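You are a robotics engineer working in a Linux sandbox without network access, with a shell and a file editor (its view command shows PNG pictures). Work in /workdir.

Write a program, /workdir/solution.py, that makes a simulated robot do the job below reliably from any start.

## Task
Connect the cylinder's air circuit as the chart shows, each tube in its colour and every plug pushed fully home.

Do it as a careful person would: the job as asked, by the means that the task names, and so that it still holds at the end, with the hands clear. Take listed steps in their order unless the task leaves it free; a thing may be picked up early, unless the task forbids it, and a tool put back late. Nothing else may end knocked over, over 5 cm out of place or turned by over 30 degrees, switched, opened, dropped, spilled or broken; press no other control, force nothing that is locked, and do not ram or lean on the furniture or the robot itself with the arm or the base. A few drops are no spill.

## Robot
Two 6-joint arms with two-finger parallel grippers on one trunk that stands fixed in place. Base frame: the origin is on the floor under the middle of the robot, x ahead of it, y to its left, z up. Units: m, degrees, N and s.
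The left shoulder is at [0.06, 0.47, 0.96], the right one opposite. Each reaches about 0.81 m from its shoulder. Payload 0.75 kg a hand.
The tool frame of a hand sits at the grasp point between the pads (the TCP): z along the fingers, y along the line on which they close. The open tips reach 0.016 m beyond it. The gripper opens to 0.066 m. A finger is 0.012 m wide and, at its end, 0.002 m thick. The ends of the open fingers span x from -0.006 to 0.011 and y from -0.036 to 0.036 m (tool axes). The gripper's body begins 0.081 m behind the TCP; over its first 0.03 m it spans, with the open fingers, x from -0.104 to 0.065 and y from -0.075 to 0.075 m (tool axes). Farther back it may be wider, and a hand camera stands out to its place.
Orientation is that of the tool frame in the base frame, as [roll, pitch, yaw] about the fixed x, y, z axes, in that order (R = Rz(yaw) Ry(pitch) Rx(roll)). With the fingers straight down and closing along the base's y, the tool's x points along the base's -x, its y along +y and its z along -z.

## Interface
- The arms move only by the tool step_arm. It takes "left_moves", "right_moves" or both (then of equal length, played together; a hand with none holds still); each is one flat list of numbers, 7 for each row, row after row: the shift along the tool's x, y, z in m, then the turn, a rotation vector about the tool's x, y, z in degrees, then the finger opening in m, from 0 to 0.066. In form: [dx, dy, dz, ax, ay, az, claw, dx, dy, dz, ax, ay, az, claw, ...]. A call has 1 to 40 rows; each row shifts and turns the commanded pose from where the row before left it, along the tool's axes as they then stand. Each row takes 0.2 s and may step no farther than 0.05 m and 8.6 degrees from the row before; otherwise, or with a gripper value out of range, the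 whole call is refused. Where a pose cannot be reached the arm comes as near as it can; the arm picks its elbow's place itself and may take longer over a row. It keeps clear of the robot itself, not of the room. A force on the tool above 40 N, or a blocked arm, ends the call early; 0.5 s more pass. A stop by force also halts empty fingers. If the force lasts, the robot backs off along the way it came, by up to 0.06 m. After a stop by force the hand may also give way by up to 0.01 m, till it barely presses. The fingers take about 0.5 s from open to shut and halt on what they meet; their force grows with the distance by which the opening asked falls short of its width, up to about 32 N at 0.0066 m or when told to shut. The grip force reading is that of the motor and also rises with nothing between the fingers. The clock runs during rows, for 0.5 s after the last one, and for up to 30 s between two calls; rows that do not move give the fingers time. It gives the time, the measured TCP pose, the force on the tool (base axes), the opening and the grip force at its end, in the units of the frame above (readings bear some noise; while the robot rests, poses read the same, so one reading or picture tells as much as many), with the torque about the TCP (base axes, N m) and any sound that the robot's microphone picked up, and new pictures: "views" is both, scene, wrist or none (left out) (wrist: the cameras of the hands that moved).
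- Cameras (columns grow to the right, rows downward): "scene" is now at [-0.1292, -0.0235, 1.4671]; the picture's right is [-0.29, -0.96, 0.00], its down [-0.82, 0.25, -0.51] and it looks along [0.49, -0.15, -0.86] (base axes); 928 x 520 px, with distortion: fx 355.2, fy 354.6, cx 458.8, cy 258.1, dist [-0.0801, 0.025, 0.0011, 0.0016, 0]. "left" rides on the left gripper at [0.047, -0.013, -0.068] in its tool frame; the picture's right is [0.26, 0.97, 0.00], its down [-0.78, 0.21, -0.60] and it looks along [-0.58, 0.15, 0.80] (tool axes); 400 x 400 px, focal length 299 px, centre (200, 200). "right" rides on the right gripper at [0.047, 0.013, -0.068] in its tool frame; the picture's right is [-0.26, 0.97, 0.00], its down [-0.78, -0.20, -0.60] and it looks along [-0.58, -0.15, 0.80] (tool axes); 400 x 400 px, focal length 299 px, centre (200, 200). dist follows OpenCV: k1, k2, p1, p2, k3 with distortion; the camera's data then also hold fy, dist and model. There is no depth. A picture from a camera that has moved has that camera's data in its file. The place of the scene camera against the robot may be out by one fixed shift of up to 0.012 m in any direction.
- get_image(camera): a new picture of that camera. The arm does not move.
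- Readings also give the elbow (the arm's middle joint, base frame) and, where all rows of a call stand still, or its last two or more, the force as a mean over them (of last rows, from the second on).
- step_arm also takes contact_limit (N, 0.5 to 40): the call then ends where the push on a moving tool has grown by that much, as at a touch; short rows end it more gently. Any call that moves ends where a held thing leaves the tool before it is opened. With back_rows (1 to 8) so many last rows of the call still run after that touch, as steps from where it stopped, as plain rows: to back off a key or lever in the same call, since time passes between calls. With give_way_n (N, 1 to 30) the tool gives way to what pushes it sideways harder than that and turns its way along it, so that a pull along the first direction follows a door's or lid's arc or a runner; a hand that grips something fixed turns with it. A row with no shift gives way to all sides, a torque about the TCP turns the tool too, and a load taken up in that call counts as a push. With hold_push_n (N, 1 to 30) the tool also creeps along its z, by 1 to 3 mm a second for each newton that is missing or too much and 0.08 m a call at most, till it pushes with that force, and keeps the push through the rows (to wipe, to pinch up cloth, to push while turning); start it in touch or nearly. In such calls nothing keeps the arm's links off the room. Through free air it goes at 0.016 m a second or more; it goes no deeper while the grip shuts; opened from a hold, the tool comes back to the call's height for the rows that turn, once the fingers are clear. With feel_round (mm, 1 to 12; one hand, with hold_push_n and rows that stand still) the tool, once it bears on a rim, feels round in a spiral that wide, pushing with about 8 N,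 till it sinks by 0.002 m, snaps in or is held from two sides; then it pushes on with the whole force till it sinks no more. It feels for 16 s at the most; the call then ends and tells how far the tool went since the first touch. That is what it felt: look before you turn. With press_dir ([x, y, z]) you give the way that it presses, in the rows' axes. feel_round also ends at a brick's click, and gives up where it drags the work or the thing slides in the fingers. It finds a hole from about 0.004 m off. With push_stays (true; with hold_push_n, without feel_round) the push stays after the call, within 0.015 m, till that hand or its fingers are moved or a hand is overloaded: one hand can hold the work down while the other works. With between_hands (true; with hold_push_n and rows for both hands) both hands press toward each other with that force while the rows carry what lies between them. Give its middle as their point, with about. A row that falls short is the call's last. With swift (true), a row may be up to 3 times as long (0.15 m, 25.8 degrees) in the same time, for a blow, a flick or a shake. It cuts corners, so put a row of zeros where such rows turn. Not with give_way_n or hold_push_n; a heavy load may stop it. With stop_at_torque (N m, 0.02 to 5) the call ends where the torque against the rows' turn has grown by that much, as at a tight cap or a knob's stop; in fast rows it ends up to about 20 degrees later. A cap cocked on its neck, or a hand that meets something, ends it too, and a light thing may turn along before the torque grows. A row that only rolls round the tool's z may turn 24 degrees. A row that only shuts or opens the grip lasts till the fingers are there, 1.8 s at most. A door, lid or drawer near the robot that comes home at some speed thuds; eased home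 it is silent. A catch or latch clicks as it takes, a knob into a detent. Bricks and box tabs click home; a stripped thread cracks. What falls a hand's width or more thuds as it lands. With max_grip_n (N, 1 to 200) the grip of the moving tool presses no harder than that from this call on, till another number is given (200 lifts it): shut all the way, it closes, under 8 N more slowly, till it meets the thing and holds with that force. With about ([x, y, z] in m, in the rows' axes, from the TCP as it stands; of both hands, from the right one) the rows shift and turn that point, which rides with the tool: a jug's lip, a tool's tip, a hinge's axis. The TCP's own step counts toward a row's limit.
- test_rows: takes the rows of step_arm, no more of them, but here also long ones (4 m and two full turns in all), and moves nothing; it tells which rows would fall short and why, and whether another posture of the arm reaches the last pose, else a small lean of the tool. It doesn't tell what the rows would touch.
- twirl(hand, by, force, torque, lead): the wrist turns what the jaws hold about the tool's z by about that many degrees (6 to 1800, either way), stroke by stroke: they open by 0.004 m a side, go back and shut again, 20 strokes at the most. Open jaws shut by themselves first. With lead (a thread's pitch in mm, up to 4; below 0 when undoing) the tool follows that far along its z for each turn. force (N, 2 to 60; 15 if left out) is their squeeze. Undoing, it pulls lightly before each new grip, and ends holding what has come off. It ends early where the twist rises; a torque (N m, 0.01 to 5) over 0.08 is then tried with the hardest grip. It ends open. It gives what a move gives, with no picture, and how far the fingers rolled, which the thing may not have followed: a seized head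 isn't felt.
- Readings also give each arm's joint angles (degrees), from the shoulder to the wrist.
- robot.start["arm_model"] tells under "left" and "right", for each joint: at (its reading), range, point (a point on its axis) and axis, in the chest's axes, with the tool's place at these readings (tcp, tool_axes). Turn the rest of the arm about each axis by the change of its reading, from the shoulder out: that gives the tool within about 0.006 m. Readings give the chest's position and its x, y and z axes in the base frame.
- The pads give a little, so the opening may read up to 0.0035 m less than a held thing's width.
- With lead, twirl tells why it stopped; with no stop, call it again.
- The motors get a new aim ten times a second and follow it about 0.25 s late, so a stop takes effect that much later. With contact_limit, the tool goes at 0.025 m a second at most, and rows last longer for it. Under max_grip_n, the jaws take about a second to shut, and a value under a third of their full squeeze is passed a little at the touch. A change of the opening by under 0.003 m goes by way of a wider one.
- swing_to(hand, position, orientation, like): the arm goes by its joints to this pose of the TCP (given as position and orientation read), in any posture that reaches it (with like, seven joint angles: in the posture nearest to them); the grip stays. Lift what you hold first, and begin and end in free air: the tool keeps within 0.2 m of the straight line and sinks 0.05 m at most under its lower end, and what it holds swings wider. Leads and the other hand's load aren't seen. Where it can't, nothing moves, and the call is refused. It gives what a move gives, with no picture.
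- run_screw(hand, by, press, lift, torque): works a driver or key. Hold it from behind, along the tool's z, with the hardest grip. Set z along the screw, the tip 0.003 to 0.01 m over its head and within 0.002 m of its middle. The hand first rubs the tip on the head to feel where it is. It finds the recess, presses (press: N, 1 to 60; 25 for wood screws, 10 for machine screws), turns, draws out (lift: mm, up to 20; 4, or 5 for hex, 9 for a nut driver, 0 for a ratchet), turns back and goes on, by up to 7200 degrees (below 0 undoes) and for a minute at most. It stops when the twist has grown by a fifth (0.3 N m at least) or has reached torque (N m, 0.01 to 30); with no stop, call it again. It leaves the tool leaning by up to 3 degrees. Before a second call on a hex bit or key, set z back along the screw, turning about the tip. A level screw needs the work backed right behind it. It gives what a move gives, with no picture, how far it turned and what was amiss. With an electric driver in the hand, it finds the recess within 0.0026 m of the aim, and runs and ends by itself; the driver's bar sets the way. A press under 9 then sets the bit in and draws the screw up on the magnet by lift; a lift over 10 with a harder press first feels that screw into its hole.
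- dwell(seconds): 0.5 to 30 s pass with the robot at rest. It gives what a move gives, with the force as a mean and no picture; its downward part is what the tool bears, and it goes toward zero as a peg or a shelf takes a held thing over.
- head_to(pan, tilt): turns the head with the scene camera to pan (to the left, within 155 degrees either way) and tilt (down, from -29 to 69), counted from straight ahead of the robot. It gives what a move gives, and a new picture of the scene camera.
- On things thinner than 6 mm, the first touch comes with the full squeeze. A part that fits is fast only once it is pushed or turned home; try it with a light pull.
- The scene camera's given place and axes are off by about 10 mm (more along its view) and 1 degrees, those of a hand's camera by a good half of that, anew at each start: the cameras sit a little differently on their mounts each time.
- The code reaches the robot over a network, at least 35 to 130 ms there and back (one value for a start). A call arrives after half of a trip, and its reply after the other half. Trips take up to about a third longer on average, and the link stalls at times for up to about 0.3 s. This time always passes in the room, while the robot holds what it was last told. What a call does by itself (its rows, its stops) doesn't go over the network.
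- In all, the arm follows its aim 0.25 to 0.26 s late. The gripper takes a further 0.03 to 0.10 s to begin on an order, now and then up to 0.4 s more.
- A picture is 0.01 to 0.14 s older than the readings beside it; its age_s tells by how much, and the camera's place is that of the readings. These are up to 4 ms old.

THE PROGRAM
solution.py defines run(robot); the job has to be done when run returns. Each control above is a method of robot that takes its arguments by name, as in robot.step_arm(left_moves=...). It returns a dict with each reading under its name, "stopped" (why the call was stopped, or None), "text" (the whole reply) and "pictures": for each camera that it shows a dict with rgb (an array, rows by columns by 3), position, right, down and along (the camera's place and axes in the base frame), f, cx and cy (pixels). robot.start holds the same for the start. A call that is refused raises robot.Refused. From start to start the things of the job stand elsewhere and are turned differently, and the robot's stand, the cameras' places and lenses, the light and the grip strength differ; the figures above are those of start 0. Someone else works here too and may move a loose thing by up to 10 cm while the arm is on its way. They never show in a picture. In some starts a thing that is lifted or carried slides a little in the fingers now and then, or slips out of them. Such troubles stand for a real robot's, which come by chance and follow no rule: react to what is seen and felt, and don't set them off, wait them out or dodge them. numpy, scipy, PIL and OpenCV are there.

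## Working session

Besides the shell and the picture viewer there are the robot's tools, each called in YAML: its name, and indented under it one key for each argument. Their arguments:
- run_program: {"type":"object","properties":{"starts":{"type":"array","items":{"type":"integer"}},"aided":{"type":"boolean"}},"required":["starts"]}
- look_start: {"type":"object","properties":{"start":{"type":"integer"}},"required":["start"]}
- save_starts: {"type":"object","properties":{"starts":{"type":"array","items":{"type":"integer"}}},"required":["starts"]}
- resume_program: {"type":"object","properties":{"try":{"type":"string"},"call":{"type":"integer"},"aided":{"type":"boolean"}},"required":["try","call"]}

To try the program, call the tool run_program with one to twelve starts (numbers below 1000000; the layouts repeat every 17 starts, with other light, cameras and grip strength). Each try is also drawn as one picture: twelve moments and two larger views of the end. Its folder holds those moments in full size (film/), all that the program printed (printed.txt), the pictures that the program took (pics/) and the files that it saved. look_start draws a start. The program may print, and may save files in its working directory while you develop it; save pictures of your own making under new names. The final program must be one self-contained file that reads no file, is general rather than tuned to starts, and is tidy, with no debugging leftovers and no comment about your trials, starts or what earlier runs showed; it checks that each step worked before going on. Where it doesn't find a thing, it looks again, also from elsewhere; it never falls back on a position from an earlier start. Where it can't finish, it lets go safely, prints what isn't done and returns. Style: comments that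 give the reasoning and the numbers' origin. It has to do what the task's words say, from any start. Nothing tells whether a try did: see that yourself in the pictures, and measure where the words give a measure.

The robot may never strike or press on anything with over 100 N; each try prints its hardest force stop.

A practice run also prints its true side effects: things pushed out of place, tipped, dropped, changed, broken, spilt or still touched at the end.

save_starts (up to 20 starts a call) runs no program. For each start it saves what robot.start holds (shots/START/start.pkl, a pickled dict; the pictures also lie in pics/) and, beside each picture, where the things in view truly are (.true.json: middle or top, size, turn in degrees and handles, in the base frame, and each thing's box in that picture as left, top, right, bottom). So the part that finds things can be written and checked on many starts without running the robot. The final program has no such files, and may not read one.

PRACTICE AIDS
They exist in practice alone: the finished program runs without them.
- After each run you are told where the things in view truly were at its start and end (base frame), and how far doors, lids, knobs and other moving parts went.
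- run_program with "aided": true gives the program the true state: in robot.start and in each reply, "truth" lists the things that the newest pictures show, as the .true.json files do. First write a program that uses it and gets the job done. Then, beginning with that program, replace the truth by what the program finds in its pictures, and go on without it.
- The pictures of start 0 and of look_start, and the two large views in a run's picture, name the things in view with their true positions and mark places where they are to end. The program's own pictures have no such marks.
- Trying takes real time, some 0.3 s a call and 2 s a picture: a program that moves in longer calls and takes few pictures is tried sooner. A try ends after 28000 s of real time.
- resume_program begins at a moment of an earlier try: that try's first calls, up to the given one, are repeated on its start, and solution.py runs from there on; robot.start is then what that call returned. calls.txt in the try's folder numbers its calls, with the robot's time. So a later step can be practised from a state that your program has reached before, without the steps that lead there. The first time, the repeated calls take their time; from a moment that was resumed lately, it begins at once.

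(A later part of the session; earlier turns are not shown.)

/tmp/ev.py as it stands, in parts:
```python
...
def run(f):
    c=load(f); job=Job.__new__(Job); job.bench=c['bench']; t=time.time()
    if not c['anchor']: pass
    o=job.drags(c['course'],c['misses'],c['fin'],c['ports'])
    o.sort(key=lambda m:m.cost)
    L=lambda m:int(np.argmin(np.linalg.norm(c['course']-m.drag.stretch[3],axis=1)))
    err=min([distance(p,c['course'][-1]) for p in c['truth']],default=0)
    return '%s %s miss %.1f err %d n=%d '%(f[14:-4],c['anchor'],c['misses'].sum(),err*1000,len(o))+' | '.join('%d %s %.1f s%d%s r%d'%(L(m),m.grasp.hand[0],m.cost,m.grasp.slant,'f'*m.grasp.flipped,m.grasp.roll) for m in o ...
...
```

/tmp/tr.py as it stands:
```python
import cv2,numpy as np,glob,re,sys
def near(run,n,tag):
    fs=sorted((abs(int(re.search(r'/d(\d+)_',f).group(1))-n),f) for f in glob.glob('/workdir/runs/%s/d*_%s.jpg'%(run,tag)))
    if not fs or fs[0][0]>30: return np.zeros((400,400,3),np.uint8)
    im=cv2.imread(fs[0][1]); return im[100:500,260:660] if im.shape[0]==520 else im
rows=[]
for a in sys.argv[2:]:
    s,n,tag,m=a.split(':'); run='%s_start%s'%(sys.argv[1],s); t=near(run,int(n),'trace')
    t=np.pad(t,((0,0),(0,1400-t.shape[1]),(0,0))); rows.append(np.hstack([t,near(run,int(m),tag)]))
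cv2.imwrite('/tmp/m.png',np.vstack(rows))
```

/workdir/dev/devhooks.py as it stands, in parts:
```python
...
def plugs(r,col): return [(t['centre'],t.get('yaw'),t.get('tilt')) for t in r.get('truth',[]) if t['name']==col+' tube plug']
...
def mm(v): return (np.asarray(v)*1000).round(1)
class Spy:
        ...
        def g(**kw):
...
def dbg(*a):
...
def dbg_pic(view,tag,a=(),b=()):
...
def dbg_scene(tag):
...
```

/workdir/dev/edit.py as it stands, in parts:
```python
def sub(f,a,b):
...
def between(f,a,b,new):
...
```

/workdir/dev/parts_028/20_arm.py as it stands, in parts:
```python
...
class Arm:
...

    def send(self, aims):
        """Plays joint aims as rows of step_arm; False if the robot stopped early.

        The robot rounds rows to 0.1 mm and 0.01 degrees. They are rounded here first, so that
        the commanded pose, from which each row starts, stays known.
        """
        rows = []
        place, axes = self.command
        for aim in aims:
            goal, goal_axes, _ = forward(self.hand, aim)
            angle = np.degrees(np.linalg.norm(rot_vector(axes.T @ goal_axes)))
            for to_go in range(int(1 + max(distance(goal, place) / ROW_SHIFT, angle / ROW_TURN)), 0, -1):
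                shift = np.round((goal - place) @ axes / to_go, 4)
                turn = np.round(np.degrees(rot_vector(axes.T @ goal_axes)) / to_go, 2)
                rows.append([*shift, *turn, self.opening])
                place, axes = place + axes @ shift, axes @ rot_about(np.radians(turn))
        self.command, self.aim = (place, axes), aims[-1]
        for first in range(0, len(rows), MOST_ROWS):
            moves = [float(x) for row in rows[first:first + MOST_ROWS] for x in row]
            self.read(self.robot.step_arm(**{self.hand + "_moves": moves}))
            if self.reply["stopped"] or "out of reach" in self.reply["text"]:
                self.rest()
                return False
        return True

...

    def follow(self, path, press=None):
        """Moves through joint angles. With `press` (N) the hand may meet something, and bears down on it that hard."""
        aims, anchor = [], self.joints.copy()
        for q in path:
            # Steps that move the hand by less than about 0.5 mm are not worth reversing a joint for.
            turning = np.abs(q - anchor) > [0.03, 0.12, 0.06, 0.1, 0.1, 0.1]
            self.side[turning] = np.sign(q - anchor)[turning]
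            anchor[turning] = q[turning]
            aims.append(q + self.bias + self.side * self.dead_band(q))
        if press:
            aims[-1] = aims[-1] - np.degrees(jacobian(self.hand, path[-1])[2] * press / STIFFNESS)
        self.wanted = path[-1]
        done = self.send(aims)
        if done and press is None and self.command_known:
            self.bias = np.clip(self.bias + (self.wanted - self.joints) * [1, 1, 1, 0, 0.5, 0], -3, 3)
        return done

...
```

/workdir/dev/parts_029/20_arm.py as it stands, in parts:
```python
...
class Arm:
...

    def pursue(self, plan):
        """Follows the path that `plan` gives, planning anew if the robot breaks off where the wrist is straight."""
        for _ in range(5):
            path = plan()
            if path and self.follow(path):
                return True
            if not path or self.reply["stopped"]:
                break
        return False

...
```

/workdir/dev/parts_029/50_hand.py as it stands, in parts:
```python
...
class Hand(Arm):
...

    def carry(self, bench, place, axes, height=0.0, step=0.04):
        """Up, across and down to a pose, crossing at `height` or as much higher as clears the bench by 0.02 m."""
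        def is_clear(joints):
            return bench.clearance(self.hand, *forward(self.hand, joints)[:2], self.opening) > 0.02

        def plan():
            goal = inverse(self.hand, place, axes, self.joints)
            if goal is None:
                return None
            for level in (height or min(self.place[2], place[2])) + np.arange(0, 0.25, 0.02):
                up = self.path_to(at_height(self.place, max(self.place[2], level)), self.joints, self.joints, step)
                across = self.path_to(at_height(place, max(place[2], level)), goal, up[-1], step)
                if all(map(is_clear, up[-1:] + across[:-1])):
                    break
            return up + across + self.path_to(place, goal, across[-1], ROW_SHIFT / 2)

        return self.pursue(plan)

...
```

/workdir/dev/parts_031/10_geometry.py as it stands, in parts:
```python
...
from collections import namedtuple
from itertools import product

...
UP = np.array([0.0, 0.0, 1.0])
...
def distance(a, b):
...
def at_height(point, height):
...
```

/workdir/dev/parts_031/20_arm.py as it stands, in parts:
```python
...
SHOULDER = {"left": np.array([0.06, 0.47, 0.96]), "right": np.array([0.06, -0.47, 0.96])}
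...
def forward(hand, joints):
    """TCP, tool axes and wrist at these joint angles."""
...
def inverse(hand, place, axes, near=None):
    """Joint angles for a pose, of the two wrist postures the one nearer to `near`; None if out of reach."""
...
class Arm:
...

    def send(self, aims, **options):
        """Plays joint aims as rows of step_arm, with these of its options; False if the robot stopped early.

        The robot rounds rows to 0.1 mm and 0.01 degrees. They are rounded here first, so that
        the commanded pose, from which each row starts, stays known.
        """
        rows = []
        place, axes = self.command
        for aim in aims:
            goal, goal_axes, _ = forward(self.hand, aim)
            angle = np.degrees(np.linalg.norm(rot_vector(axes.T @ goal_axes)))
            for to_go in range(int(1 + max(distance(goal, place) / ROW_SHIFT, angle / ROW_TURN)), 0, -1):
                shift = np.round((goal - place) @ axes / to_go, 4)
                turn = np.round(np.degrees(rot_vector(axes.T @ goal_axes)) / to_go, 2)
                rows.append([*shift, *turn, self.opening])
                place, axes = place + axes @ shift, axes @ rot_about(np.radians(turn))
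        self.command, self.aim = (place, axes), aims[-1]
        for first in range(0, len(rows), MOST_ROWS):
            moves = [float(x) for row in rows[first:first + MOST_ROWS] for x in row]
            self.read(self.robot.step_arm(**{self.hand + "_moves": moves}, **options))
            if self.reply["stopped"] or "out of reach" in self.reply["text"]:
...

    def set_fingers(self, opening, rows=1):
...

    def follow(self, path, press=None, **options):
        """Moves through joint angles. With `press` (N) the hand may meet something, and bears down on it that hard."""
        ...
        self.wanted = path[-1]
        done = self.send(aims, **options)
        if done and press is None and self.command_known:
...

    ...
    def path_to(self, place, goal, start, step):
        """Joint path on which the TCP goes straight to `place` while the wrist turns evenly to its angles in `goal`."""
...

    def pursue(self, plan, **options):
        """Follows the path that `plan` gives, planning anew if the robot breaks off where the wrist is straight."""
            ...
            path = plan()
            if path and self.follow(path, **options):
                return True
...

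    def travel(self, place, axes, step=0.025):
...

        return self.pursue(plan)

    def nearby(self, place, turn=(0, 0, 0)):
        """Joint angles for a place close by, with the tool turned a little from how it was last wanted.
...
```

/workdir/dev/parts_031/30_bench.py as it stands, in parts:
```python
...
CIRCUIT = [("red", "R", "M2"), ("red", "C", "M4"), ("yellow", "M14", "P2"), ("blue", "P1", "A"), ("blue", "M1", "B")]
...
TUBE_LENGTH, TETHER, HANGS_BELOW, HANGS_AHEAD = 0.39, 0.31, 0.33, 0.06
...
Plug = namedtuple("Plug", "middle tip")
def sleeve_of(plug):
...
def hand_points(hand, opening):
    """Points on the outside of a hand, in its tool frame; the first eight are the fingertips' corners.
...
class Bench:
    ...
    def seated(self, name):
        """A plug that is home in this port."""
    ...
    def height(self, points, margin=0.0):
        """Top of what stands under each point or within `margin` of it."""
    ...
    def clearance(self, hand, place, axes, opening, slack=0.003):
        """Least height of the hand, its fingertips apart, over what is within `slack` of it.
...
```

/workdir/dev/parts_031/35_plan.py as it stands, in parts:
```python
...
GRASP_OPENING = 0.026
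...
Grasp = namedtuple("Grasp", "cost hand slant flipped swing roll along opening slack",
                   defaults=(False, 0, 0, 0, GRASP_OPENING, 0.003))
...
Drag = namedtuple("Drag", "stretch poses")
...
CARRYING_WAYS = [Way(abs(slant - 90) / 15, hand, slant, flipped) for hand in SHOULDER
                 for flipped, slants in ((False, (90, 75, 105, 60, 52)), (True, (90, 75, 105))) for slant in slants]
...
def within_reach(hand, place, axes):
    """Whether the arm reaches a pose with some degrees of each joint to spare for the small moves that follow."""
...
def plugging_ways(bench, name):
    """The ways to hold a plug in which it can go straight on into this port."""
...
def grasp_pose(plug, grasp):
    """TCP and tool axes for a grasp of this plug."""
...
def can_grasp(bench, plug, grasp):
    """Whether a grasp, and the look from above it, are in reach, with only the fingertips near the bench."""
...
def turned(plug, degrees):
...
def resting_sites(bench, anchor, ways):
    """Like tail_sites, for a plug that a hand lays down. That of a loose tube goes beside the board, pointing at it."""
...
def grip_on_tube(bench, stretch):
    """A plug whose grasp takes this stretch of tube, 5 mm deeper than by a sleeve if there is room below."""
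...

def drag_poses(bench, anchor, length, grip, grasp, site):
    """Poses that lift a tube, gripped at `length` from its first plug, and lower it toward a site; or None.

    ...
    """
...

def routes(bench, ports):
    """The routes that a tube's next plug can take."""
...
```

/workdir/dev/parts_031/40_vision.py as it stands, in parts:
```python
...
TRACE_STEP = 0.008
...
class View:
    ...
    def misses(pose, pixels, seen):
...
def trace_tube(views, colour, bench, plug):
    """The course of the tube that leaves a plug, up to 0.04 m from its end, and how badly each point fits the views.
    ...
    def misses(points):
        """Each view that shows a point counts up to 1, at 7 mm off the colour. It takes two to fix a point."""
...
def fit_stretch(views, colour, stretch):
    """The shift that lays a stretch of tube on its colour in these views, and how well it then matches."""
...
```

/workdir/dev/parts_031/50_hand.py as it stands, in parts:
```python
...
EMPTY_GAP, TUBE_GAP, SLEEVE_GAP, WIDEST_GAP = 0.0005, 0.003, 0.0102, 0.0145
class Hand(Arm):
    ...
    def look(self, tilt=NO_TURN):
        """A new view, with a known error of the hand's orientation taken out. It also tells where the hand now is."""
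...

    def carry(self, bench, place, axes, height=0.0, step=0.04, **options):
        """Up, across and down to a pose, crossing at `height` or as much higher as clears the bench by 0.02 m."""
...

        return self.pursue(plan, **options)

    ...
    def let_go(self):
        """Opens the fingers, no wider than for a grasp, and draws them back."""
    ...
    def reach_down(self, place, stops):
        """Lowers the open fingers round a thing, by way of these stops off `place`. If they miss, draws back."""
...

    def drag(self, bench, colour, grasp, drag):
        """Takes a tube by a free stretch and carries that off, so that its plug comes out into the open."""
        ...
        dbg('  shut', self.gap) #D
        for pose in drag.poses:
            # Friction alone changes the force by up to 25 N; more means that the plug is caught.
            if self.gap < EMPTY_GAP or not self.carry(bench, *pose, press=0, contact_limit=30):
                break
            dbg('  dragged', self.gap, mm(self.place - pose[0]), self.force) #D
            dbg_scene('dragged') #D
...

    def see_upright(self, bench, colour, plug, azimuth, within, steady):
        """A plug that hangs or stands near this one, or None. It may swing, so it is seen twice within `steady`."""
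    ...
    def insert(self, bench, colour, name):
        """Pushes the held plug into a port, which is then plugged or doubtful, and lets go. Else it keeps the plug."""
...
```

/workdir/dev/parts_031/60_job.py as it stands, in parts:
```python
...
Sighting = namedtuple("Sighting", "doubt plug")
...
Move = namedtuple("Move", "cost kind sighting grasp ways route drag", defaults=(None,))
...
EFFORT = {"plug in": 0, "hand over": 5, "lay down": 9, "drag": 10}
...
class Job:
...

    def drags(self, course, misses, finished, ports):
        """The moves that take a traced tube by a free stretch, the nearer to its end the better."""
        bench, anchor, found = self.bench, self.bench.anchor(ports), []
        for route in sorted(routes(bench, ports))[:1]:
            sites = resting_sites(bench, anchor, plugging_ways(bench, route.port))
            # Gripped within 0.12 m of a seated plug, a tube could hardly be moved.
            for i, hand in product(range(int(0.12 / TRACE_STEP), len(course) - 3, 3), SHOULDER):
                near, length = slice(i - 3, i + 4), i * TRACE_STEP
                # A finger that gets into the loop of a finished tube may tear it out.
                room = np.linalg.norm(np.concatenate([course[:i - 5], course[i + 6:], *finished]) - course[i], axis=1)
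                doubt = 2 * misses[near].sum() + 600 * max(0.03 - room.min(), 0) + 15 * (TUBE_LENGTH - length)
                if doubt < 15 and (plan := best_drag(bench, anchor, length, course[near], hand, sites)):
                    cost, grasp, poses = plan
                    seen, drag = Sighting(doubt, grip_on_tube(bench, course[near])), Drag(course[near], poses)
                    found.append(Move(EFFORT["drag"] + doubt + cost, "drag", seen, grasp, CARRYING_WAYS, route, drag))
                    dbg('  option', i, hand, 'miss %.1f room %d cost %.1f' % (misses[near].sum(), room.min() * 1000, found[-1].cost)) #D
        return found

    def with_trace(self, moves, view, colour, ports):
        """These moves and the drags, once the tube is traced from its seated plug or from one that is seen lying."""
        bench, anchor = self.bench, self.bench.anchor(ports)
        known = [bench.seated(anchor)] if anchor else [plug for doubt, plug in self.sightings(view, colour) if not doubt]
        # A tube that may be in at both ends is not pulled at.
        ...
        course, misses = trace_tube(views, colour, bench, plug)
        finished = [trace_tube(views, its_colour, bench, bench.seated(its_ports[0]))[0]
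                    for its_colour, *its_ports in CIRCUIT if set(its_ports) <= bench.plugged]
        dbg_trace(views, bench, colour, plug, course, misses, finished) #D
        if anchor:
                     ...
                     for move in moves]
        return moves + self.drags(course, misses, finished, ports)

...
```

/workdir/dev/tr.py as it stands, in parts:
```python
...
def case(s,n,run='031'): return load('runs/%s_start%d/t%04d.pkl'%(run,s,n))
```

```bash
cd /workdir && cat > /tmp/why.py <<'E'
import sys; sys.path.insert(0,'/workdir/dev')
from tr import *
import collections
for s,n in ((120,519),(129,265),(132,404),(132,657),(120,204)):
    c=case(s,n); b=c['bench']; print(s,n,c['anchor'],b.origin.round(3),'chart',mm(b.chart-b.origin),b.chart_yaw)
    for i in range(15,len(c['course'])-3,3):
        st=c['course'][i-3:i+4]; g=grip_on_tube(b,st); out=[]
        room=np.linalg.norm(np.concatenate([c['course'][:i-5],c['course'][i+6:],*c['fin']])-c['course'][i],axis=1).min()
        for hand in SHOULDER:
            cnt=collections.Counter()
            for slant,fl,sw,roll in product((90,75,105,60,120,45),(False,True),(0,-20,20),(0,-15,15,-30,30,-45,45)):
                G=Grasp(0,hand,slant,fl,sw,roll,0,0.02,0.002); p,a=grasp_pose(g,G)
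                if not within_reach(hand,p,a): continue
                cnt['reach']+=1
                if not within_reach(hand,p+UP*.07,a): continue
                cnt['up']+=1
                ft=p+hand_points(hand,G.opening)[:8]@a.T
                if (ft[:,2]-b.height(ft,G.slack)).min()<=-0.004: continue
                cnt['tips']+=1
                cnt['ok']+=int(can_grasp(b,g,G))
            out.append(hand[0]+str(list(cnt.values())))
        print('  ',i,mm(st[3]-b.origin).round(),'above %d'%(1000*(st[3,2]-b.height(st[3]))),'tip',g.tip.round(1),'room %d'%(room*1000),'miss %.1f'%c['misses'][i-3:i+4].sum(),*out)
E
python3 /tmp/why.py
```

```text
120 519 C [ 0.482 -0.071  0.791] chart [276.  96. -51.] -6
   15 [202. 115. -10.] above 40 tip [ 0.5  0.4 -0.7] room 47 miss 0.0 l[] r[]
   18 [215. 124. -29.] above 22 tip [ 0.6  0.3 -0.8] room 43 miss 0.3 l[] r[]
   21 [229. 133. -46.] above 5 tip [ 0.5  0.7 -0.5] room 46 miss 0.9 l[] r[]
   24 [238. 155. -48.] above 2 tip [0.2 1.  0.1] room 43 miss 1.1 l[] r[]
   27 [238. 179. -45.] above 5 tip [-0.3  1.   0.1] room 46 miss 0.3 l[] r[]
   30 [225. 199. -43.] above 8 tip [-0.6  0.8  0.1] room 45 miss 0.1 l[] r[]
   33 [208. 216. -41.] above 9 tip [-0.8  0.6  0.1] room 47 miss 0.0 l[] r[]
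   36 [188. 229. -41.] above 10 tip [-0.8  0.6  0.1] room 47 miss 0.0 l[3, 3] r[]
   39 [168. 242. -38.] above 12 tip [-0.9  0.5  0.1] room 47 miss 0.0 l[12, 12, 8, 1] r[]
129 265 C [0.482 0.029 0.791] chart [252.  52. -51.] -12
   15 [188. 135.  -4.] above 47 tip [-0.2  0.8 -0.5] room 45 miss 0.0 l[60, 59, 59, 31] r[]
   18 [182. 154. -16.] above 34 tip [-0.2  0.8 -0.6] room 46 miss 0.0 l[63, 63, 63, 23] r[]
   21 [181. 174. -30.] above 21 tip [ 0.2  0.8 -0.5] room 46 miss 0.1 l[50, 50, 7, 0] r[]
   24 [189. 194. -39.] above 11 tip [ 0.5  0.8 -0.3] room 46 miss 0.1 l[44, 44, 24, 0] r[]
   27 [203. 212. -42.] above 8 tip [ 0.8  0.6 -0.1] room 46 miss 0.0 l[47, 47, 13, 0] r[]
   30 [224. 224. -43.] above 8 tip [ 0.9  0.4 -0. ] room 46 miss 0.0 l[42, 41, 10, 1] r[]
   33 [244. 237. -44.] above 7 tip [ 0.8  0.7 -0.1] room 47 miss 0.0 l[23, 23, 6, 0] r[]
   36 [260. 254. -44.] above 6 tip [0.6 0.8 0.1] room 47 miss 0.0 l[11, 11] r[]
   39 [274. 274. -41.] above 9 tip [0.5 0.8 0.1] room 47 miss 0.0 l[1, 1] r[]
132 404 M4 [ 0.483 -0.122  0.791] chart [284.  56. -51.] 2
   15 [79. 17. -9.] above 26 tip [ 0.7  0.5 -0.5] room 46 miss 0.0 l[] r[35, 33, 33, 31]
   18 [ 94.  29. -22.] above 12 tip [ 0.6  0.7 -0.4] room 45 miss 0.0 l[] r[29, 27, 27, 11]
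   21 [106.  49. -28.] above 7 tip [ 0.3  0.9 -0. ] room 45 miss 0.0 l[] r[64, 63]
   24 [110.  72. -22.] above 12 tip [-0.   1.   0.3] room 43 miss 0.0 l[] r[58, 55]
   27 [104.  93. -15.] above 19 tip [-0.6  0.7  0.4] room 45 miss 0.0 l[] r[22, 22, 6, 0]
   30 [ 84. 102.  -6.] above 28 tip [-0.9  0.3  0.3] room 43 miss 0.0 l[1, 1, 1, 0] r[18, 18, 18, 4]
   33 [ 62. 108.  -1.] above 12 tip [-1.   0.2  0.2] room 47 miss 0.4 l[10, 9, 4, 0] r[34, 32, 10, 0]
   36 [ 38. 114.   2.] above 14 tip [-1.   0.3  0. ] room 47 miss 0.4 l[28, 28, 21, 2] r[50, 49]
   39 [ 15. 120.   2.] above 36 tip [-1.   0.2 -0.1] room 47 miss 0.0 l[50, 44, 44, 24] r[63, 60, 60, 32]
132 657 M4 [ 0.483 -0.122  0.791] chart [284.  56. -51.] 2
   15 [78. 15. -7.] above 27 tip [ 0.7  0.5 -0.5] room 44 miss 0.0 l[] r[36, 34, 34, 31]
   18 [ 93.  28. -20.] above 14 tip [ 0.5  0.8 -0.3] room 47 miss 0.0 l[] r[44, 41, 41, 11]
   21 [102.  50. -22.] above 13 tip [0.3 1.  0.1] room 44 miss 0.0 l[] r[72, 70, 19, 0]
   24 [106.  73. -18.] above 16 tip [-0.   1.   0.3] room 45 miss 0.0 l[] r[62, 59]
   27 [ 97.  93. -11.] above 24 tip [-0.7  0.7  0.3] room 45 miss 0.0 l[] r[30, 30, 24, 4]
   30 [ 78. 106.  -5.] above 30 tip [-0.9  0.4  0.2] room 45 miss 0.0 l[3, 3, 3, 0] r[29, 29, 29, 0]
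   33 [ 55. 112.  -1.] above 12 tip [-1.   0.2  0.2] room 47 miss 0.0 l[10, 9] r[32, 31]
   36 [ 32. 117.   5.] above 17 tip [-1.   0.1  0.1] room 47 miss 0.1 l[30, 29, 29, 9] r[47, 44, 17, 8]
   39 [  8. 119.   4.] above 38 tip [-1.   0.2 -0.1] room 47 miss 0.0 l[56, 50, 50, 36] r[68, 65, 65, 53]
120 204 R [ 0.482 -0.071  0.791] chart [276.  96. -51.] -6
   15 [178. -92. -36.] above 14 tip [ 0.3 -0.6 -0.7] room 41 miss 0.2 l[] r[23, 23]
   18 [ 182. -110.  -50.] above 1 tip [-0.1 -1.  -0.2] room 44 miss 0.2 l[] r[35, 34, 3, 0]
   21 [ 173. -132.  -47.] above 3 tip [-0.7 -0.7  0.3] room 41 miss 0.2 l[] r[9, 9]
   24 [ 153. -142.  -41.] above 10 tip [-0.9 -0.4  0.1] room 44 miss 0.2 l[] r[25, 24]
   27 [ 130. -149.  -40.] above 10 tip [-1.  -0.1 -0.1] room 46 miss 0.1 l[] r[69, 68, 6, 0]
   30 [ 106. -149.  -46.] above 5 tip [-1.   0.2 -0.1] room 47 miss 0.7 l[] r[84, 83, 25, 0]
   33 [  84. -142.  -43.] above 7 tip [-1.   0.2  0. ] room 46 miss 3.7 l[] r[95, 92]
   36 [  60. -140.  -45.] above 6 tip [-1.   0.  -0.1] room 47 miss 6.7 l[] r[119, 114]
   39 [  36. -140.  -46.] above 4 tip [-1.  -0.1  0. ] room 47 miss 5.4 l[] r[117, 109]
```

```bash
cd /workdir && cat dev/edit.py && python3 - <<'E'
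import sys; sys.path.insert(0,'/workdir/dev')
from edit import *
between('35_plan','def drag_poses(','def routes(','''def tube_grasps(bench, grip, hand, finished):
    """The grasps of a stretch of tube that are in reach and clear, the best first. It bends to suit the fingers.

    `finished` are points along the finished tubes. A hand that got under one would tear it out as it rises.
    """
    choices = product((90, 75, 105, 60, 120, 45), (False, True), (0, -20, 20), range(-45, 46, 15))
    grasps = [Grasp((abs(slant - 90) + 1.5 * abs(swing) + abs(roll)) / 20, hand, slant, flipped, swing, roll, 0, 0.02)
              for slant, flipped, swing, roll in choices]
    for grasp in sorted(grasps):
        if can_grasp(bench, grip, grasp):
            place, axes = grasp_pose(grip, grasp)
            x, y, above = ((place + hand_points(hand, grasp.opening) @ axes.T)[:, None] - finished).T
            if np.all(np.maximum(np.hypot(x, y), above) > 0.015):
                yield grasp


def drag_poses(bench, anchor, length, grip, grasp, site):
    """Poses that lift a tube, gripped at `length` from its first plug, and lower it toward a site; or None.

    If that plug is seated at `anchor`, they leave the tube slack: its bends there and at the fingers take up length.
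    """
    def tethered(point):
        if not anchor:
            return point
        root = sleeve_of(bench.seated(anchor))
        return root + (point - root) * min(1, (0.85 * length - 0.02) / distance(point, root))

    end = tethered(site.middle)
    end = Plug(at_height(end, bench.height(end, 0.02) + 0.02), site.tip)
    start, start_axes = grasp_pose(grip, grasp)
    place, axes = grasp_pose(end, grasp._replace(swing=0, roll=0))
    # So high that what hangs from the fingers clears the seated plugs. Leaning fingers also draw back a little.
    lift = UP * (max(TUBE_LENGTH - length, 0 if anchor else length) + 0.08)
    back = at_height(start_axes[:, 2], 0) * 0.05
    poses = [(tethered(start + lift - back), start_axes), (tethered(place + lift), axes), (place, axes)]
    possible = all(within_reach(grasp.hand, *pose) and bench.clearance(grasp.hand, *pose, GRASP_OPENING) > 0.006
                   for pose in poses)
    return poses if possible else None


def best_drag(bench, anchor, length, grip, grasps, sites):
    """Cost, grasp and poses for dragging a tube, in one of these grasps, toward one of these sites; or None."""
    ends = sorted(((cost / 2 + abs(turn) / 20, turned(site, turn)) for cost, site in sites[:12]
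                   for turn in (0, -25, 25, -50, 50)), key=lambda pair: pair[0])
    for grasp, (cost, site) in product(islice(grasps, 6), ends):
        if poses := drag_poses(bench, anchor, length, grip, grasp, site):
            return grasp.cost + cost, grasp, poses
    return None


''')
sub('10_geometry','from itertools import product','from itertools import islice, product')
between('60_job','    def drags(self','    def with_trace(','''    def drags(self, course, misses, finished, ports):
        """The moves that take a traced tube by a free stretch, the nearer to its end the better."""
        bench, anchor, found = self.bench, self.bench.anchor(ports), []
        for route in sorted(routes(bench, ports))[:1]:
            sites = resting_sites(bench, anchor, plugging_ways(bench, route.port))
            # Gripped within 0.12 m of a seated plug, a tube could hardly be moved.
            for i, hand in product(range(int(0.12 / TRACE_STEP), len(course) - 3, 3), SHOULDER):
                near, length = slice(i - 3, i + 4), i * TRACE_STEP
                # The fingers want 0.03 m of room from other tubes, and from other stretches of this one.
                room = np.linalg.norm(np.r_[course[:i - 5], course[i + 6:], finished] - course[i], axis=1).min()
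                doubt = 2 * misses[near].sum() + 0.5 * misses[:i].sum() + 600 * max(0.03 - room, 0)
                grip = grip_on_tube(bench, course[near])
                grasps = tube_grasps(bench, grip, hand, finished)
                if doubt < 12 and (plan := best_drag(bench, anchor, length, grip, grasps, sites)):
                    cost, grasp, poses = plan
                    cost += EFFORT["drag"] + doubt + 25 * (course.shape[0] - i) * TRACE_STEP
                    drag = Drag(course[near], poses)
                    found.append(Move(cost, "drag", Sighting(doubt, grip), grasp, CARRYING_WAYS, route, drag))
                    dbg('  option', i, hand, 'miss %.1f room %d cost %.1f' % (misses[near].sum(), room * 1000, found[-1].cost)) #D
        return found

''')
sub('60_job','course.shape[0] - i','len(course) - i')
sub('60_job','''        finished = [trace_tube(views, its_colour, bench, bench.seated(its_ports[0]))[0]
                    for its_colour, *its_ports in CIRCUIT if set(its_ports) <= bench.plugged]
''','''        finished = [trace_tube(views, its_colour, bench, bench.seated(its_ports[0]))[0]
                    for its_colour, *its_ports in CIRCUIT if set(its_ports) <= bench.plugged]
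''')
sub('60_job','self.drags(course, misses, finished, ports)','self.drags(course, misses, np.reshape(finished, (-1, 3)), ports)')
E
sed -i "s/c\['fin'\],c\['ports'\]/np.reshape(c['fin'],(-1,3)),c['ports']/" /tmp/ev.py; time OMP_NUM_THREADS=1 python3 /tmp/ev.py 3
```

```text
def sub(f,a,b):
    f='/workdir/dev/parts/'+f; s=open(f).read(); assert s.count(a)==1,(f,a,s.count(a)); open(f,'w').write(s.replace(a,b))
def between(f,a,b,new):
    f='/workdir/dev/parts/'+f; s=open(f).read(); i=s.index(a); j=len(s) if b is None else s.index(b,i); open(f,'w').write(s[:i]+new+s[j:])Traceback (most recent call last):
  File "<stdin>", line 3, in <module>
  File "/workdir/dev/edit.py", line 4, in between
    f='/workdir/dev/parts/'+f; s=open(f).read(); i=s.index(a); j=len(s) if b is None else s.index(b,i); open(f,'w').write(s[:i]+new+s[j:])
                                 ~~~~^^^
FileNotFoundError: [Errno 2] No such file or directory: '/workdir/dev/parts/35_plan'
multiprocessing.pool.RemoteTraceback: 
"""
Traceback (most recent call last):
  File "/tmp/ev.py", line 8, in run
    o=job.drags(c['course'],c['misses'],np.reshape(c['fin'],(-1,3)),c['ports'])
  File "/workdir/dev/parts/60_job.py", line 160, in drags
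    room = np.linalg.norm(np.concatenate([course[:i - 5], course[i + 6:], *finished]) - course[i], axis=1)
                          ~~~~~~~~~~~~~~^^^^^^^^^^^^^^^^^^^^^^^^^^^^^^^^^^^^^^^^^^^^^
ValueError: all the input arrays must have same number of dimensions, but the array at index 0 has 2 dimension(s) and the array at index 2 has 1 dimension(s)
"""

The above exception was the direct cause of the following exception:

Traceback (most recent call last):
  File "/tmp/ev.py", line 15, in <module>
    for l in p.imap(run,fs[::int(sys.argv[1])]): print(l,flush=True)
             ~~~~~~^^^^^^^^^^^^^^^^^^^^^^^^^^^^
ValueError: all the input arrays must have same number of dimensions, but the array at index 0 has 2 dimension(s) and the array at index 2 has 1 dimension(s)

real	0m1.837s
user	0m2.511s
sys	0m0.194s
```

```bash
cd /workdir && diff -r dev/parts dev/parts_031 && echo unchanged && python3 - <<'E'
import sys; sys.path.insert(0,'/workdir/dev')
from edit import *
between('35_plan.py','def drag_poses(','def routes(','''def tube_grasps(bench, grip, hand, finished):
    """The grasps of a stretch of tube that are in reach and clear, the best first. It bends to suit the fingers.

    `finished` are points along the finished tubes. A hand that got under one would tear it out as it rises.
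    """
    choices = product((90, 75, 105, 60, 120, 45), (False, True), (0, -20, 20), range(-45, 46, 15))
    grasps = [Grasp((abs(slant - 90) + 1.5 * abs(swing) + abs(roll)) / 20, hand, slant, flipped, swing, roll, 0, 0.02)
              for slant, flipped, swing, roll in choices]
    for grasp in sorted(grasps):
        if can_grasp(bench, grip, grasp):
            place, axes = grasp_pose(grip, grasp)
            x, y, above = ((place + hand_points(hand, grasp.opening) @ axes.T)[:, None] - finished).T
            if np.all(np.maximum(np.hypot(x, y), above) > 0.015):
                yield grasp


def drag_poses(bench, anchor, length, grip, grasp, site):
    """Poses that lift a tube, gripped at `length` from its first plug, and lower it toward a site; or None.

    If that plug is seated at `anchor`, they leave the tube slack: its bends there and at the fingers take up length.
    """
    def tethered(point):
        if not anchor:
            return point
        root = sleeve_of(bench.seated(anchor))
        return root + (point - root) * min(1, (0.85 * length - 0.02) / distance(point, root))

    end = tethered(site.middle)
    end = Plug(at_height(end, bench.height(end, 0.02) + 0.02), site.tip)
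    start, start_axes = grasp_pose(grip, grasp)
    place, axes = grasp_pose(end, grasp._replace(swing=0, roll=0))
    # So high that what hangs from the fingers clears the seated plugs. Leaning fingers also draw back a little.
    lift = UP * (max(TUBE_LENGTH - length, 0 if anchor else length) + 0.08)
    back = at_height(start_axes[:, 2], 0) * 0.05
    poses = [(tethered(start + lift - back), start_axes), (tethered(place + lift), axes), (place, axes)]
    possible = all(within_reach(grasp.hand, *pose) and bench.clearance(grasp.hand, *pose, GRASP_OPENING) > 0.006
                   for pose in poses)
    return poses if possible else None


def best_drag(bench, anchor, length, grip, grasps, sites):
    """Cost, grasp and poses for dragging a tube, in one of these grasps, toward one of these sites; or None."""
    ends = sorted(((cost / 2 + abs(turn) / 20, turned(site, turn)) for cost, site in sites[:12]
                   for turn in (0, -25, 25, -50, 50)), key=lambda pair: pair[0])
    for grasp, (cost, site) in product(islice(grasps, 6), ends):
        if poses := drag_poses(bench, anchor, length, grip, grasp, site):
            return grasp.cost + cost, grasp, poses
    return None


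''')
sub('10_geometry.py','from itertools import product','from itertools import islice, product')
between('60_job.py','    def drags(self','    def with_trace(','''    def drags(self, course, misses, finished, ports):
        """The moves that take a traced tube by a free stretch, the nearer to its end the better."""
        bench, anchor, found = self.bench, self.bench.anchor(ports), []
        for route in sorted(routes(bench, ports))[:1]:
            sites = resting_sites(bench, anchor, plugging_ways(bench, route.port))
            # Gripped within 0.12 m of a seated plug, a tube could hardly be moved.
            for i, hand in product(range(int(0.12 / TRACE_STEP), len(course) - 3, 3), SHOULDER):
                near, length = slice(i - 3, i + 4), i * TRACE_STEP
                # The fingers want 0.03 m of room from other tubes, and from other stretches of this one.
                room = np.linalg.norm(np.r_[course[:i - 5], course[i + 6:], finished] - course[i], axis=1).min()
                doubt = 2 * misses[near].sum() + 0.5 * misses[:i].sum() + 600 * max(0.03 - room, 0)
                grip = grip_on_tube(bench, course[near])
                grasps = tube_grasps(bench, grip, hand, finished)
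                if doubt < 12 and (plan := best_drag(bench, anchor, length, grip, grasps, sites)):
                    cost, grasp, poses = plan
                    cost += EFFORT["drag"] + doubt + 25 * (len(course) - i) * TRACE_STEP
                    drag = Drag(course[near], poses)
                    found.append(Move(cost, "drag", Sighting(doubt, grip), grasp, CARRYING_WAYS, route, drag))
                    dbg('  option', i, hand, 'miss %.1f room %d cost %.1f' % (misses[near].sum(), room * 1000, found[-1].cost)) #D
        return found

''')
sub('60_job.py','self.drags(course, misses, finished, ports)','self.drags(course, misses, np.reshape(finished, (-1, 3)), ports)')
E
grep -n "job.drags" /tmp/ev.py; time OMP_NUM_THREADS=1 python3 /tmp/ev.py 3
```

```text
unchanged
8:    o=job.drags(c['course'],c['misses'],np.reshape(c['fin'],(-1,3)),c['ports'])
114/t0373 M14 miss 22.6 err 205 n=6 21 r 15.7 s90f r0 | 18 r 16.0 s90 r0 | 15 r 16.4 s90 r0 2s
114/t0823 M1 miss 3.9 err 67 n=0  1s
114/t0896 M1 miss 3.5 err 13 n=4 30 r 16.2 s75 r0 | 27 r 16.7 s75 r0 | 24 r 16.7 s90 r-15 2s
114/t1088 M1 miss 3.2 err 15 n=9 36 r 13.6 s90 r0 | 39 r 14.8 s105 r0 | 33 r 14.9 s90 r0 1s
120/t0204 R miss 9.6 err 49 n=0  1s
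120/t0326 R miss 8.2 err 43 n=0  1s
120/t0519 C miss 1.8 err 56 n=0  2s
120/t0978 M14 miss 1.4 err 30 n=7 30 r 15.4 s75 r-15 | 27 r 16.0 s75 r-15 | 15 r 17.9 s90 r15 2s
120/t1133 M14 miss 2.0 err 27 n=9 39 r 14.9 s75 r0 | 18 r 16.6 s90 r0 | 15 r 17.2 s90 r0 2s
120/t1274 M14 miss 4.2 err 12 n=9 39 r 13.7 s90 r0 | 36 r 15.0 s90 r15 | 33 r 16.3 s75 r15 1s
120/t1364 M14 miss 3.7 err 21 n=9 39 r 14.4 s90 r0 | 36 r 15.2 s90 r15 | 33 r 15.7 s90 r15 1s
129/t0265 C miss 0.6 err 46 n=0  2s
129/t0351 C miss 0.6 err 45 n=2 30 l 24.2 s45f r0 | 15 l 27.2 s60 r-30 2s
129/t0442 C miss 0.5 err 48 n=0  2s
129/t0613 P2 miss 5.7 err 53 n=3 15 l 22.7 s60 r0 | 18 l 24.6 s60f r-45 | 24 l 26.5 s105f r-30 1s
129/t0738 P2 miss 1.4 err 47 n=8 39 l 13.8 s105 r15 | 27 l 15.8 s90 r0 | 18 l 15.9 s90 r0 1s
129/t0836 P2 miss 1.1 err 41 n=8 36 l 13.7 s90 r15 | 39 l 13.9 s120 r0 | 27 l 15.1 s90 r0 1s
129/t0936 P2 miss 1.5 err 33 n=8 33 l 15.2 s90 r15 | 36 l 16.1 s75 r15 | 15 l 16.5 s90 r0 1s
129/t1152 P1 miss 9.4 err 8 n=3 15 l 21.1 s90 r0 | 18 l 26.0 s90 r0 | 30 l 27.4 s60 r0 1s
129/t1249 P1 miss 16.9 err 184 n=3 39 l 20.9 s75 r0 | 36 l 21.7 s90 r0 | 15 l 24.2 s90 r15 0s
129/t1328 P1 miss 18.4 err 316 n=3 36 l 24.1 s90 r15 | 15 l 24.2 s90 r15 | 33 l 26.9 s120 r30 1s
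129/t1409 P1 miss 18.2 err 186 n=2 36 l 23.1 s90 r0 | 15 l 24.8 s90 r15 0s
132/t0404 M4 miss 0.5 err 35 n=3 39 r 12.8 s90 r-30 | 15 r 20.7 s45f r0 | 18 r 23.1 s45f r0 2s
132/t0479 M4 miss 1.1 err 49 n=3 36 r 13.9 s105 r-15 | 39 r 14.0 s105 r-30 | 15 r 22.4 s60f r-15 2s
132/t0558 M4 miss 0.7 err 39 n=3 39 r 12.9 s90 r-30 | 15 r 20.9 s45f r0 | 18 r 23.3 s60f r-15 1s
132/t0657 M4 miss 0.1 err 40 n=5 39 r 12.6 s90 r-30 | 36 r 14.8 s120 r0 | 27 r 17.9 s120 r-30 2s
real	0m22.574s
user	0m41.769s
sys	0m0.759s
```

```bash
cd /workdir && python3 - <<'E'
import sys; sys.path.insert(0,'/workdir/dev')
from edit import *
between('50_hand.py','    def drag(self','    def see_upright(','''    def tow(self, place, axes):
        """Takes a gripped tube to a pose, 15 mm at a time. False if the tube is lost or caught.

        A free hand comes to rest within 7 mm of its aim. At 25 mm it pulls with 20 N, nearly enough to tear a plug out.
        """
        for joints in self.path_to(place, inverse(self.hand, place, axes, self.joints), self.joints, 0.015):
            if self.gap < EMPTY_GAP or not self.follow([joints], press=0):
                return False
            if distance(self.place, forward(self.hand, joints)[0]) > 0.012:
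                dbg('  caught', mm(self.place - forward(self.hand, joints)[0]), self.force) #D
                return False
        dbg('  dragged', self.gap, mm(self.place - place), self.force) #D
        dbg_scene('dragged') #D
        return True

    def drag(self, bench, colour, grasp, drag):
        """Takes a tube by a free stretch and carries that off, so that its plug comes out into the open."""
        place, axes = grasp_pose(grip_on_tube(bench, drag.stretch), grasp)
        self.opening = 0.05
        if not self.carry(bench, place + axes @ [0.015, 0, -0.06], axes, 0.98):
            return
        # Two looks, from either side, show how high the tube runs as well as where.
        views, middle = [], self.place
        for aside in (-0.02, 0.02):
            self.follow([self.nearby(middle + axes[:, 1] * aside)])
            views.append(self.look())
        shift, match = fit_stretch(views, colour, drag.stretch + self.offset)
        dbg('  stretch', mm(shift), '%.2f' % match) #D
        dbg_pic(views[0], 'stretchA', drag.stretch + self.offset + shift, drag.stretch + self.offset); dbg_pic(views[1], 'stretchB', drag.stretch + self.offset + shift, drag.stretch + self.offset) #D
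        self.opening = grasp.opening
        # A tube that is found matches about 0.5.
        if match < 0.3 or not self.reach_down(place + self.offset + shift, np.outer([-0.04, -0.012], axes[:, 2])):
            return
        self.set_fingers(0.0)
        dbg('  shut', self.gap) #D
        # What is thicker than a stem is not the tube.
        if self.gap < 2 * TUBE_GAP:
            all(self.tow(*pose) for pose in drag.poses)
        self.let_go()

''')
sub('50_hand.py','''        if self.gap < 2 * TUBE_GAP:
            all(self.tow(*pose) for pose in drag.poses)
        self.let_go()
''','''        for pose in drag.poses:
            if self.gap > 2 * TUBE_GAP or not self.tow(*pose):
                break
        self.let_go()
''')
# the options of carry and pursue are no longer needed
sub('50_hand.py','height=0.0, step=0.04, **options):','height=0.0, step=0.04):')
sub('50_hand.py','return self.pursue(plan, **options)','return self.pursue(plan)')
sub('20_arm.py','def pursue(self, plan, **options):','def pursue(self, plan):')
sub('20_arm.py','self.follow(path, **options)','self.follow(path)')
sub('20_arm.py','def follow(self, path, press=None, **options):','def follow(self, path, press=None):')
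sub('20_arm.py','done = self.send(aims, **options)','done = self.send(aims)')
sub('20_arm.py','def send(self, aims, **options):','def send(self, aims):')
sub('20_arm.py','Plays joint aims as rows of step_arm, with these of its options; False','Plays joint aims as rows of step_arm; False')
sub('20_arm.py','{self.hand + "_moves": moves}, **options))','{self.hand + "_moves": moves}))')
E
grep -n "options" dev/parts/*.py; dev/build.sh dev exp/drop.py && python3 dev/names.py
```

```text
undefined set() unused {'dbg_seated', '__getattr__', 'LOG', 'dump_pics', 'dbg_touch', 'M14S', 'said', 'snap', 'plugs'}
```

run_program:
  starts: [114,120,129,132]
  aided: true

```text
start 114: the program ran to its end; ended at 1968 s after 1092 calls; force stops 0; side effects: none; picture: runs/032_start114/film.png
truly, at the start (base frame, m): blue air tube middle [0.266, 0.315, 0.743]; blue tube plug middle [0.292, 0.206, 0.746], turned 27.0 degrees; blue tube plug middle [0.338, 0.229, 0.746], turned 27.0 degrees; blue air tube middle [0.455, -0.367, 0.743]; blue tube plug middle [0.472, -0.256, 0.746], turned -22.0 degrees; blue tube plug middle [0.52, -0.276, 0.746], turned -22.0 degrees; yellow air tube middle [0.263, -0.383, 0.743]; yellow tube plug middle [0.271, -0.271, 0.746], turned -17.0 degrees; yellow tube plug middle [0.321, -0.286, 0.746], turned -17.0 degrees; red air tube middle [0.528, 0.34, 0.743]; red tube plug middle [0.488, 0.236, 0.746], turned -8.0 degrees; red tube plug middle [0.539, 0.229, 0.746], turned -8.0 degrees; red air tube middle [0.42, 0.312, 0.743]; red tube plug middle [0.395, 0.203, 0.746], turned 0.0 degrees; red tube plug middle [0.447, 0.203, 0.746], turned 0.0 degrees; circuit chart middle [0.705, -0.016, 0.873], turned -84.0 degrees
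truly, at the end (base frame, m): blue air tube middle [0.429, 0.114, 0.803]; blue tube plug middle [0.346, 0.09, 0.799], turned 93.0 degrees; blue tube plug middle [0.431, 0.07, 0.799], turned 157.0 degrees; blue air tube middle [0.407, -0.18, 0.805]; blue tube plug middle [0.355, -0.138, 0.799], turned 72.0 degrees; blue tube plug middle [0.371, -0.14, 0.802], turned 41.0 degrees; yellow air tube middle [0.441, -0.043, 0.804]; yellow tube plug middle [0.381, -0.074, 0.799], turned 148.0 degrees; yellow tube plug middle [0.431, 0.028, 0.799], turned -6.0 degrees; red air tube middle [0.488, -0.115, 0.811]; red tube plug middle [0.521, -0.005, 0.799], turned 162.0 degrees; red tube plug middle [0.407, -0.116, 0.799], turned 35.0 degrees; red air tube middle [0.472, -0.144, 0.81]; red tube plug middle [0.407, -0.161, 0.799], turned -61.0 degrees; red tube plug middle [0.521, -0.125, 0.799], turned 80.0 degrees
Not done: the blue tube between M1 and B.

start 120: the program ran to its end; ended at 3123 s after 1825 calls; force stops 2, the hardest at 44 N; side effects: none; picture: runs/032_start120/film.png
truly, at the start (base frame, m): blue air tube middle [0.417, 0.315, 0.743]; blue tube plug middle [0.346, 0.229, 0.746], turned -26.0 degrees; blue tube plug middle [0.392, 0.206, 0.746], turned -26.0 degrees; blue air tube middle [0.665, -0.395, 0.743]; blue tube plug middle [0.656, -0.283, 0.746], turned -9.0 degrees; blue tube plug middle [0.707, -0.291, 0.746], turned -9.0 degrees; yellow air tube middle [0.574, -0.368, 0.743]; yellow tube plug middle [0.494, -0.289, 0.746], turned 32.0 degrees; yellow tube plug middle [0.538, -0.262, 0.746], turned 32.0 degrees; red air tube middle [0.662, 0.316, 0.743]; red tube plug middle [0.605, 0.22, 0.746], turned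 -17.0 degrees; red tube plug middle [0.655, 0.204, 0.746], turned -17.0 degrees; red air tube middle [0.511, 0.36, 0.743]; red tube plug middle [0.497, 0.249, 0.746], turned 6.0 degrees; red tube plug middle [0.549, 0.255, 0.746], turned 6.0 degrees
truly, at the end (base frame, m): blue air tube middle [0.531, 0.127, 0.816]; blue tube plug middle [0.531, 0.07, 0.799], turned 156.0 degrees; blue tube plug middle [0.446, 0.09, 0.799], turned -62.0 degrees; blue air tube middle [0.452, -0.037, 0.806]; blue tube plug middle [0.446, 0.04, 0.799], turned 26.0 degrees; blue tube plug middle [0.455, -0.138, 0.799], turned 164.0 degrees; yellow air tube middle [0.513, 0.177, 0.761]; yellow tube plug middle [0.536, 0.243, 0.748], turned 32.0 degrees; yellow tube plug middle [0.418, 0.16, 0.747], turned -128.0 degrees; red air tube middle [0.527, -0.036, 0.801]; red tube plug middle [0.621, -0.005, 0.799], turned 158.0 degrees; red tube plug middle [0.48, -0.09, 0.787], turned 89.0 degrees; red air tube middle [0.561, -0.088, 0.794]; red tube plug middle [0.621, -0.125, 0.8], turned 7.0 degrees; red tube plug middle [0.507, -0.161, 0.799], turned -57.0 degrees
Not done: the red tube between C and M4.
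Not done: the yellow tube between M14 and P2.

start 129: the program ran to its end; ended at 2638 s after 1352 calls; force stops 1, the hardest at 40 N; side effects: none; picture: runs/032_start129/film.png
truly, at the start (base frame, m): blue air tube middle [0.463, 0.429, 0.743]; blue tube plug middle [0.394, 0.341, 0.746], turned -25.0 degrees; blue tube plug middle [0.441, 0.319, 0.746], turned -25.0 degrees; blue air tube middle [0.61, -0.325, 0.743]; blue tube plug middle [0.582, -0.216, 0.746], turned 1.0 degrees; blue tube plug middle [0.634, -0.215, 0.746], turned 1.0 degrees; yellow air tube middle [0.503, -0.306, 0.743]; yellow tube plug middle [0.457, -0.204, 0.746], turned 11.0 degrees; yellow tube plug middle [0.508, -0.195, 0.746], turned 11.0 degrees; red air tube middle [0.703, 0.443, 0.743]; red tube plug middle [0.632, 0.356, 0.746], turned -26.0 degrees; red tube plug middle [0.678, 0.333, 0.746], turned -26.0 degrees; red air tube middle [0.547, 0.441, 0.743]; red tube plug middle [0.521, 0.332, 0.746], turned 0.0 degrees; red tube plug middle [0.573, 0.332, 0.746], turned 0.0 degrees
truly, at the end (base frame, m): blue air tube middle [0.522, 0.234, 0.837]; blue tube plug middle [0.531, 0.17, 0.799], turned 154.0 degrees; blue tube plug middle [0.446, 0.19, 0.8], turned -52.0 degrees; blue air tube middle [0.531, -0.03, 0.796]; blue tube plug middle [0.455, -0.038, 0.799], turned 79.0 degrees; blue tube plug middle [0.554, 0.051, 0.764], turned -106.0 degrees; yellow air tube middle [0.501, 0.126, 0.802]; yellow tube plug middle [0.531, 0.128, 0.799], turned 126.0 degrees; yellow tube plug middle [0.481, 0.026, 0.799], turned -67.0 degrees; red air tube middle [0.545, 0.055, 0.8]; red tube plug middle [0.621, 0.095, 0.799], turned 180.0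 degrees; red tube plug middle [0.507, -0.016, 0.799], turned 119.0 degrees; red air tube middle [0.599, -0.079, 0.794]; red tube plug middle [0.507, -0.062, 0.799], turned 150.0 degrees; red tube plug middle [0.621, -0.025, 0.799], turned 10.0 degrees
Not done: the blue tube between M1 and B.

start 132: the program ran to its end; ended at 2751 s after 1578 calls; force stops 1, the hardest at 40 N; side effects: none; picture: runs/032_start132/film.png
truly, at the start (base frame, m): blue air tube middle [0.397, 0.308, 0.743]; blue tube plug middle [0.377, 0.199, 0.746], turned 2.0 degrees; blue tube plug middle [0.428, 0.201, 0.746], turned 5.0 degrees; blue air tube middle [0.594, -0.437, 0.743]; blue tube plug middle [0.609, -0.326, 0.746], turned -21.0 degrees; blue tube plug middle [0.658, -0.345, 0.746], turned -21.0 degrees; yellow air tube middle [0.404, -0.419, 0.743]; yellow tube plug middle [0.413, -0.308, 0.746], turned -18.0 degrees; yellow tube plug middle [0.463, -0.324, 0.746], turned -18.0 degrees; red air tube middle [0.563, 0.292, 0.743]; red tube plug middle [0.602, 0.187, 0.746], turned 34.0 degrees; red tube plug middle [0.645, 0.216, 0.746], turned 34.0 degrees; red air tube middle [0.476, 0.253, 0.743]; red tube plug middle [0.485, 0.141, 0.746], turned 16.0 degrees; red tube plug middle [0.534, 0.157, 0.746], turned 19.0 degrees
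truly, at the end (base frame, m): blue air tube middle [0.525, 0.062, 0.801]; blue tube plug middle [0.531, 0.02, 0.799], turned 165.0 degrees; blue tube plug middle [0.446, 0.04, 0.799], turned -67.0 degrees; blue air tube middle [0.481, -0.112, 0.84]; blue tube plug middle [0.446, -0.01, 0.799], turned -115.0 degrees; blue tube plug middle [0.455, -0.188, 0.8], turned 75.0 degrees; yellow air tube middle [0.468, -0.087, 0.805]; yellow tube plug middle [0.481, -0.124, 0.799], turned -120.0 degrees; yellow tube plug middle [0.531, -0.022, 0.799], turned 46.0 degrees; red air tube middle [0.502, -0.028, 0.788]; red tube plug middle [0.505, 0.108, 0.752], turned 70.0 degrees; red tube plug middle [0.507, -0.166, 0.799], turned 40.0 degrees; red air tube middle [0.529, -0.16, 0.817]; red tube plug middle [0.621, -0.175, 0.799], turned -113.0 degrees; red tube plug middle [0.507, -0.212, 0.799], turned 119.0 degrees
Not done: the red tube between C and M4.
```

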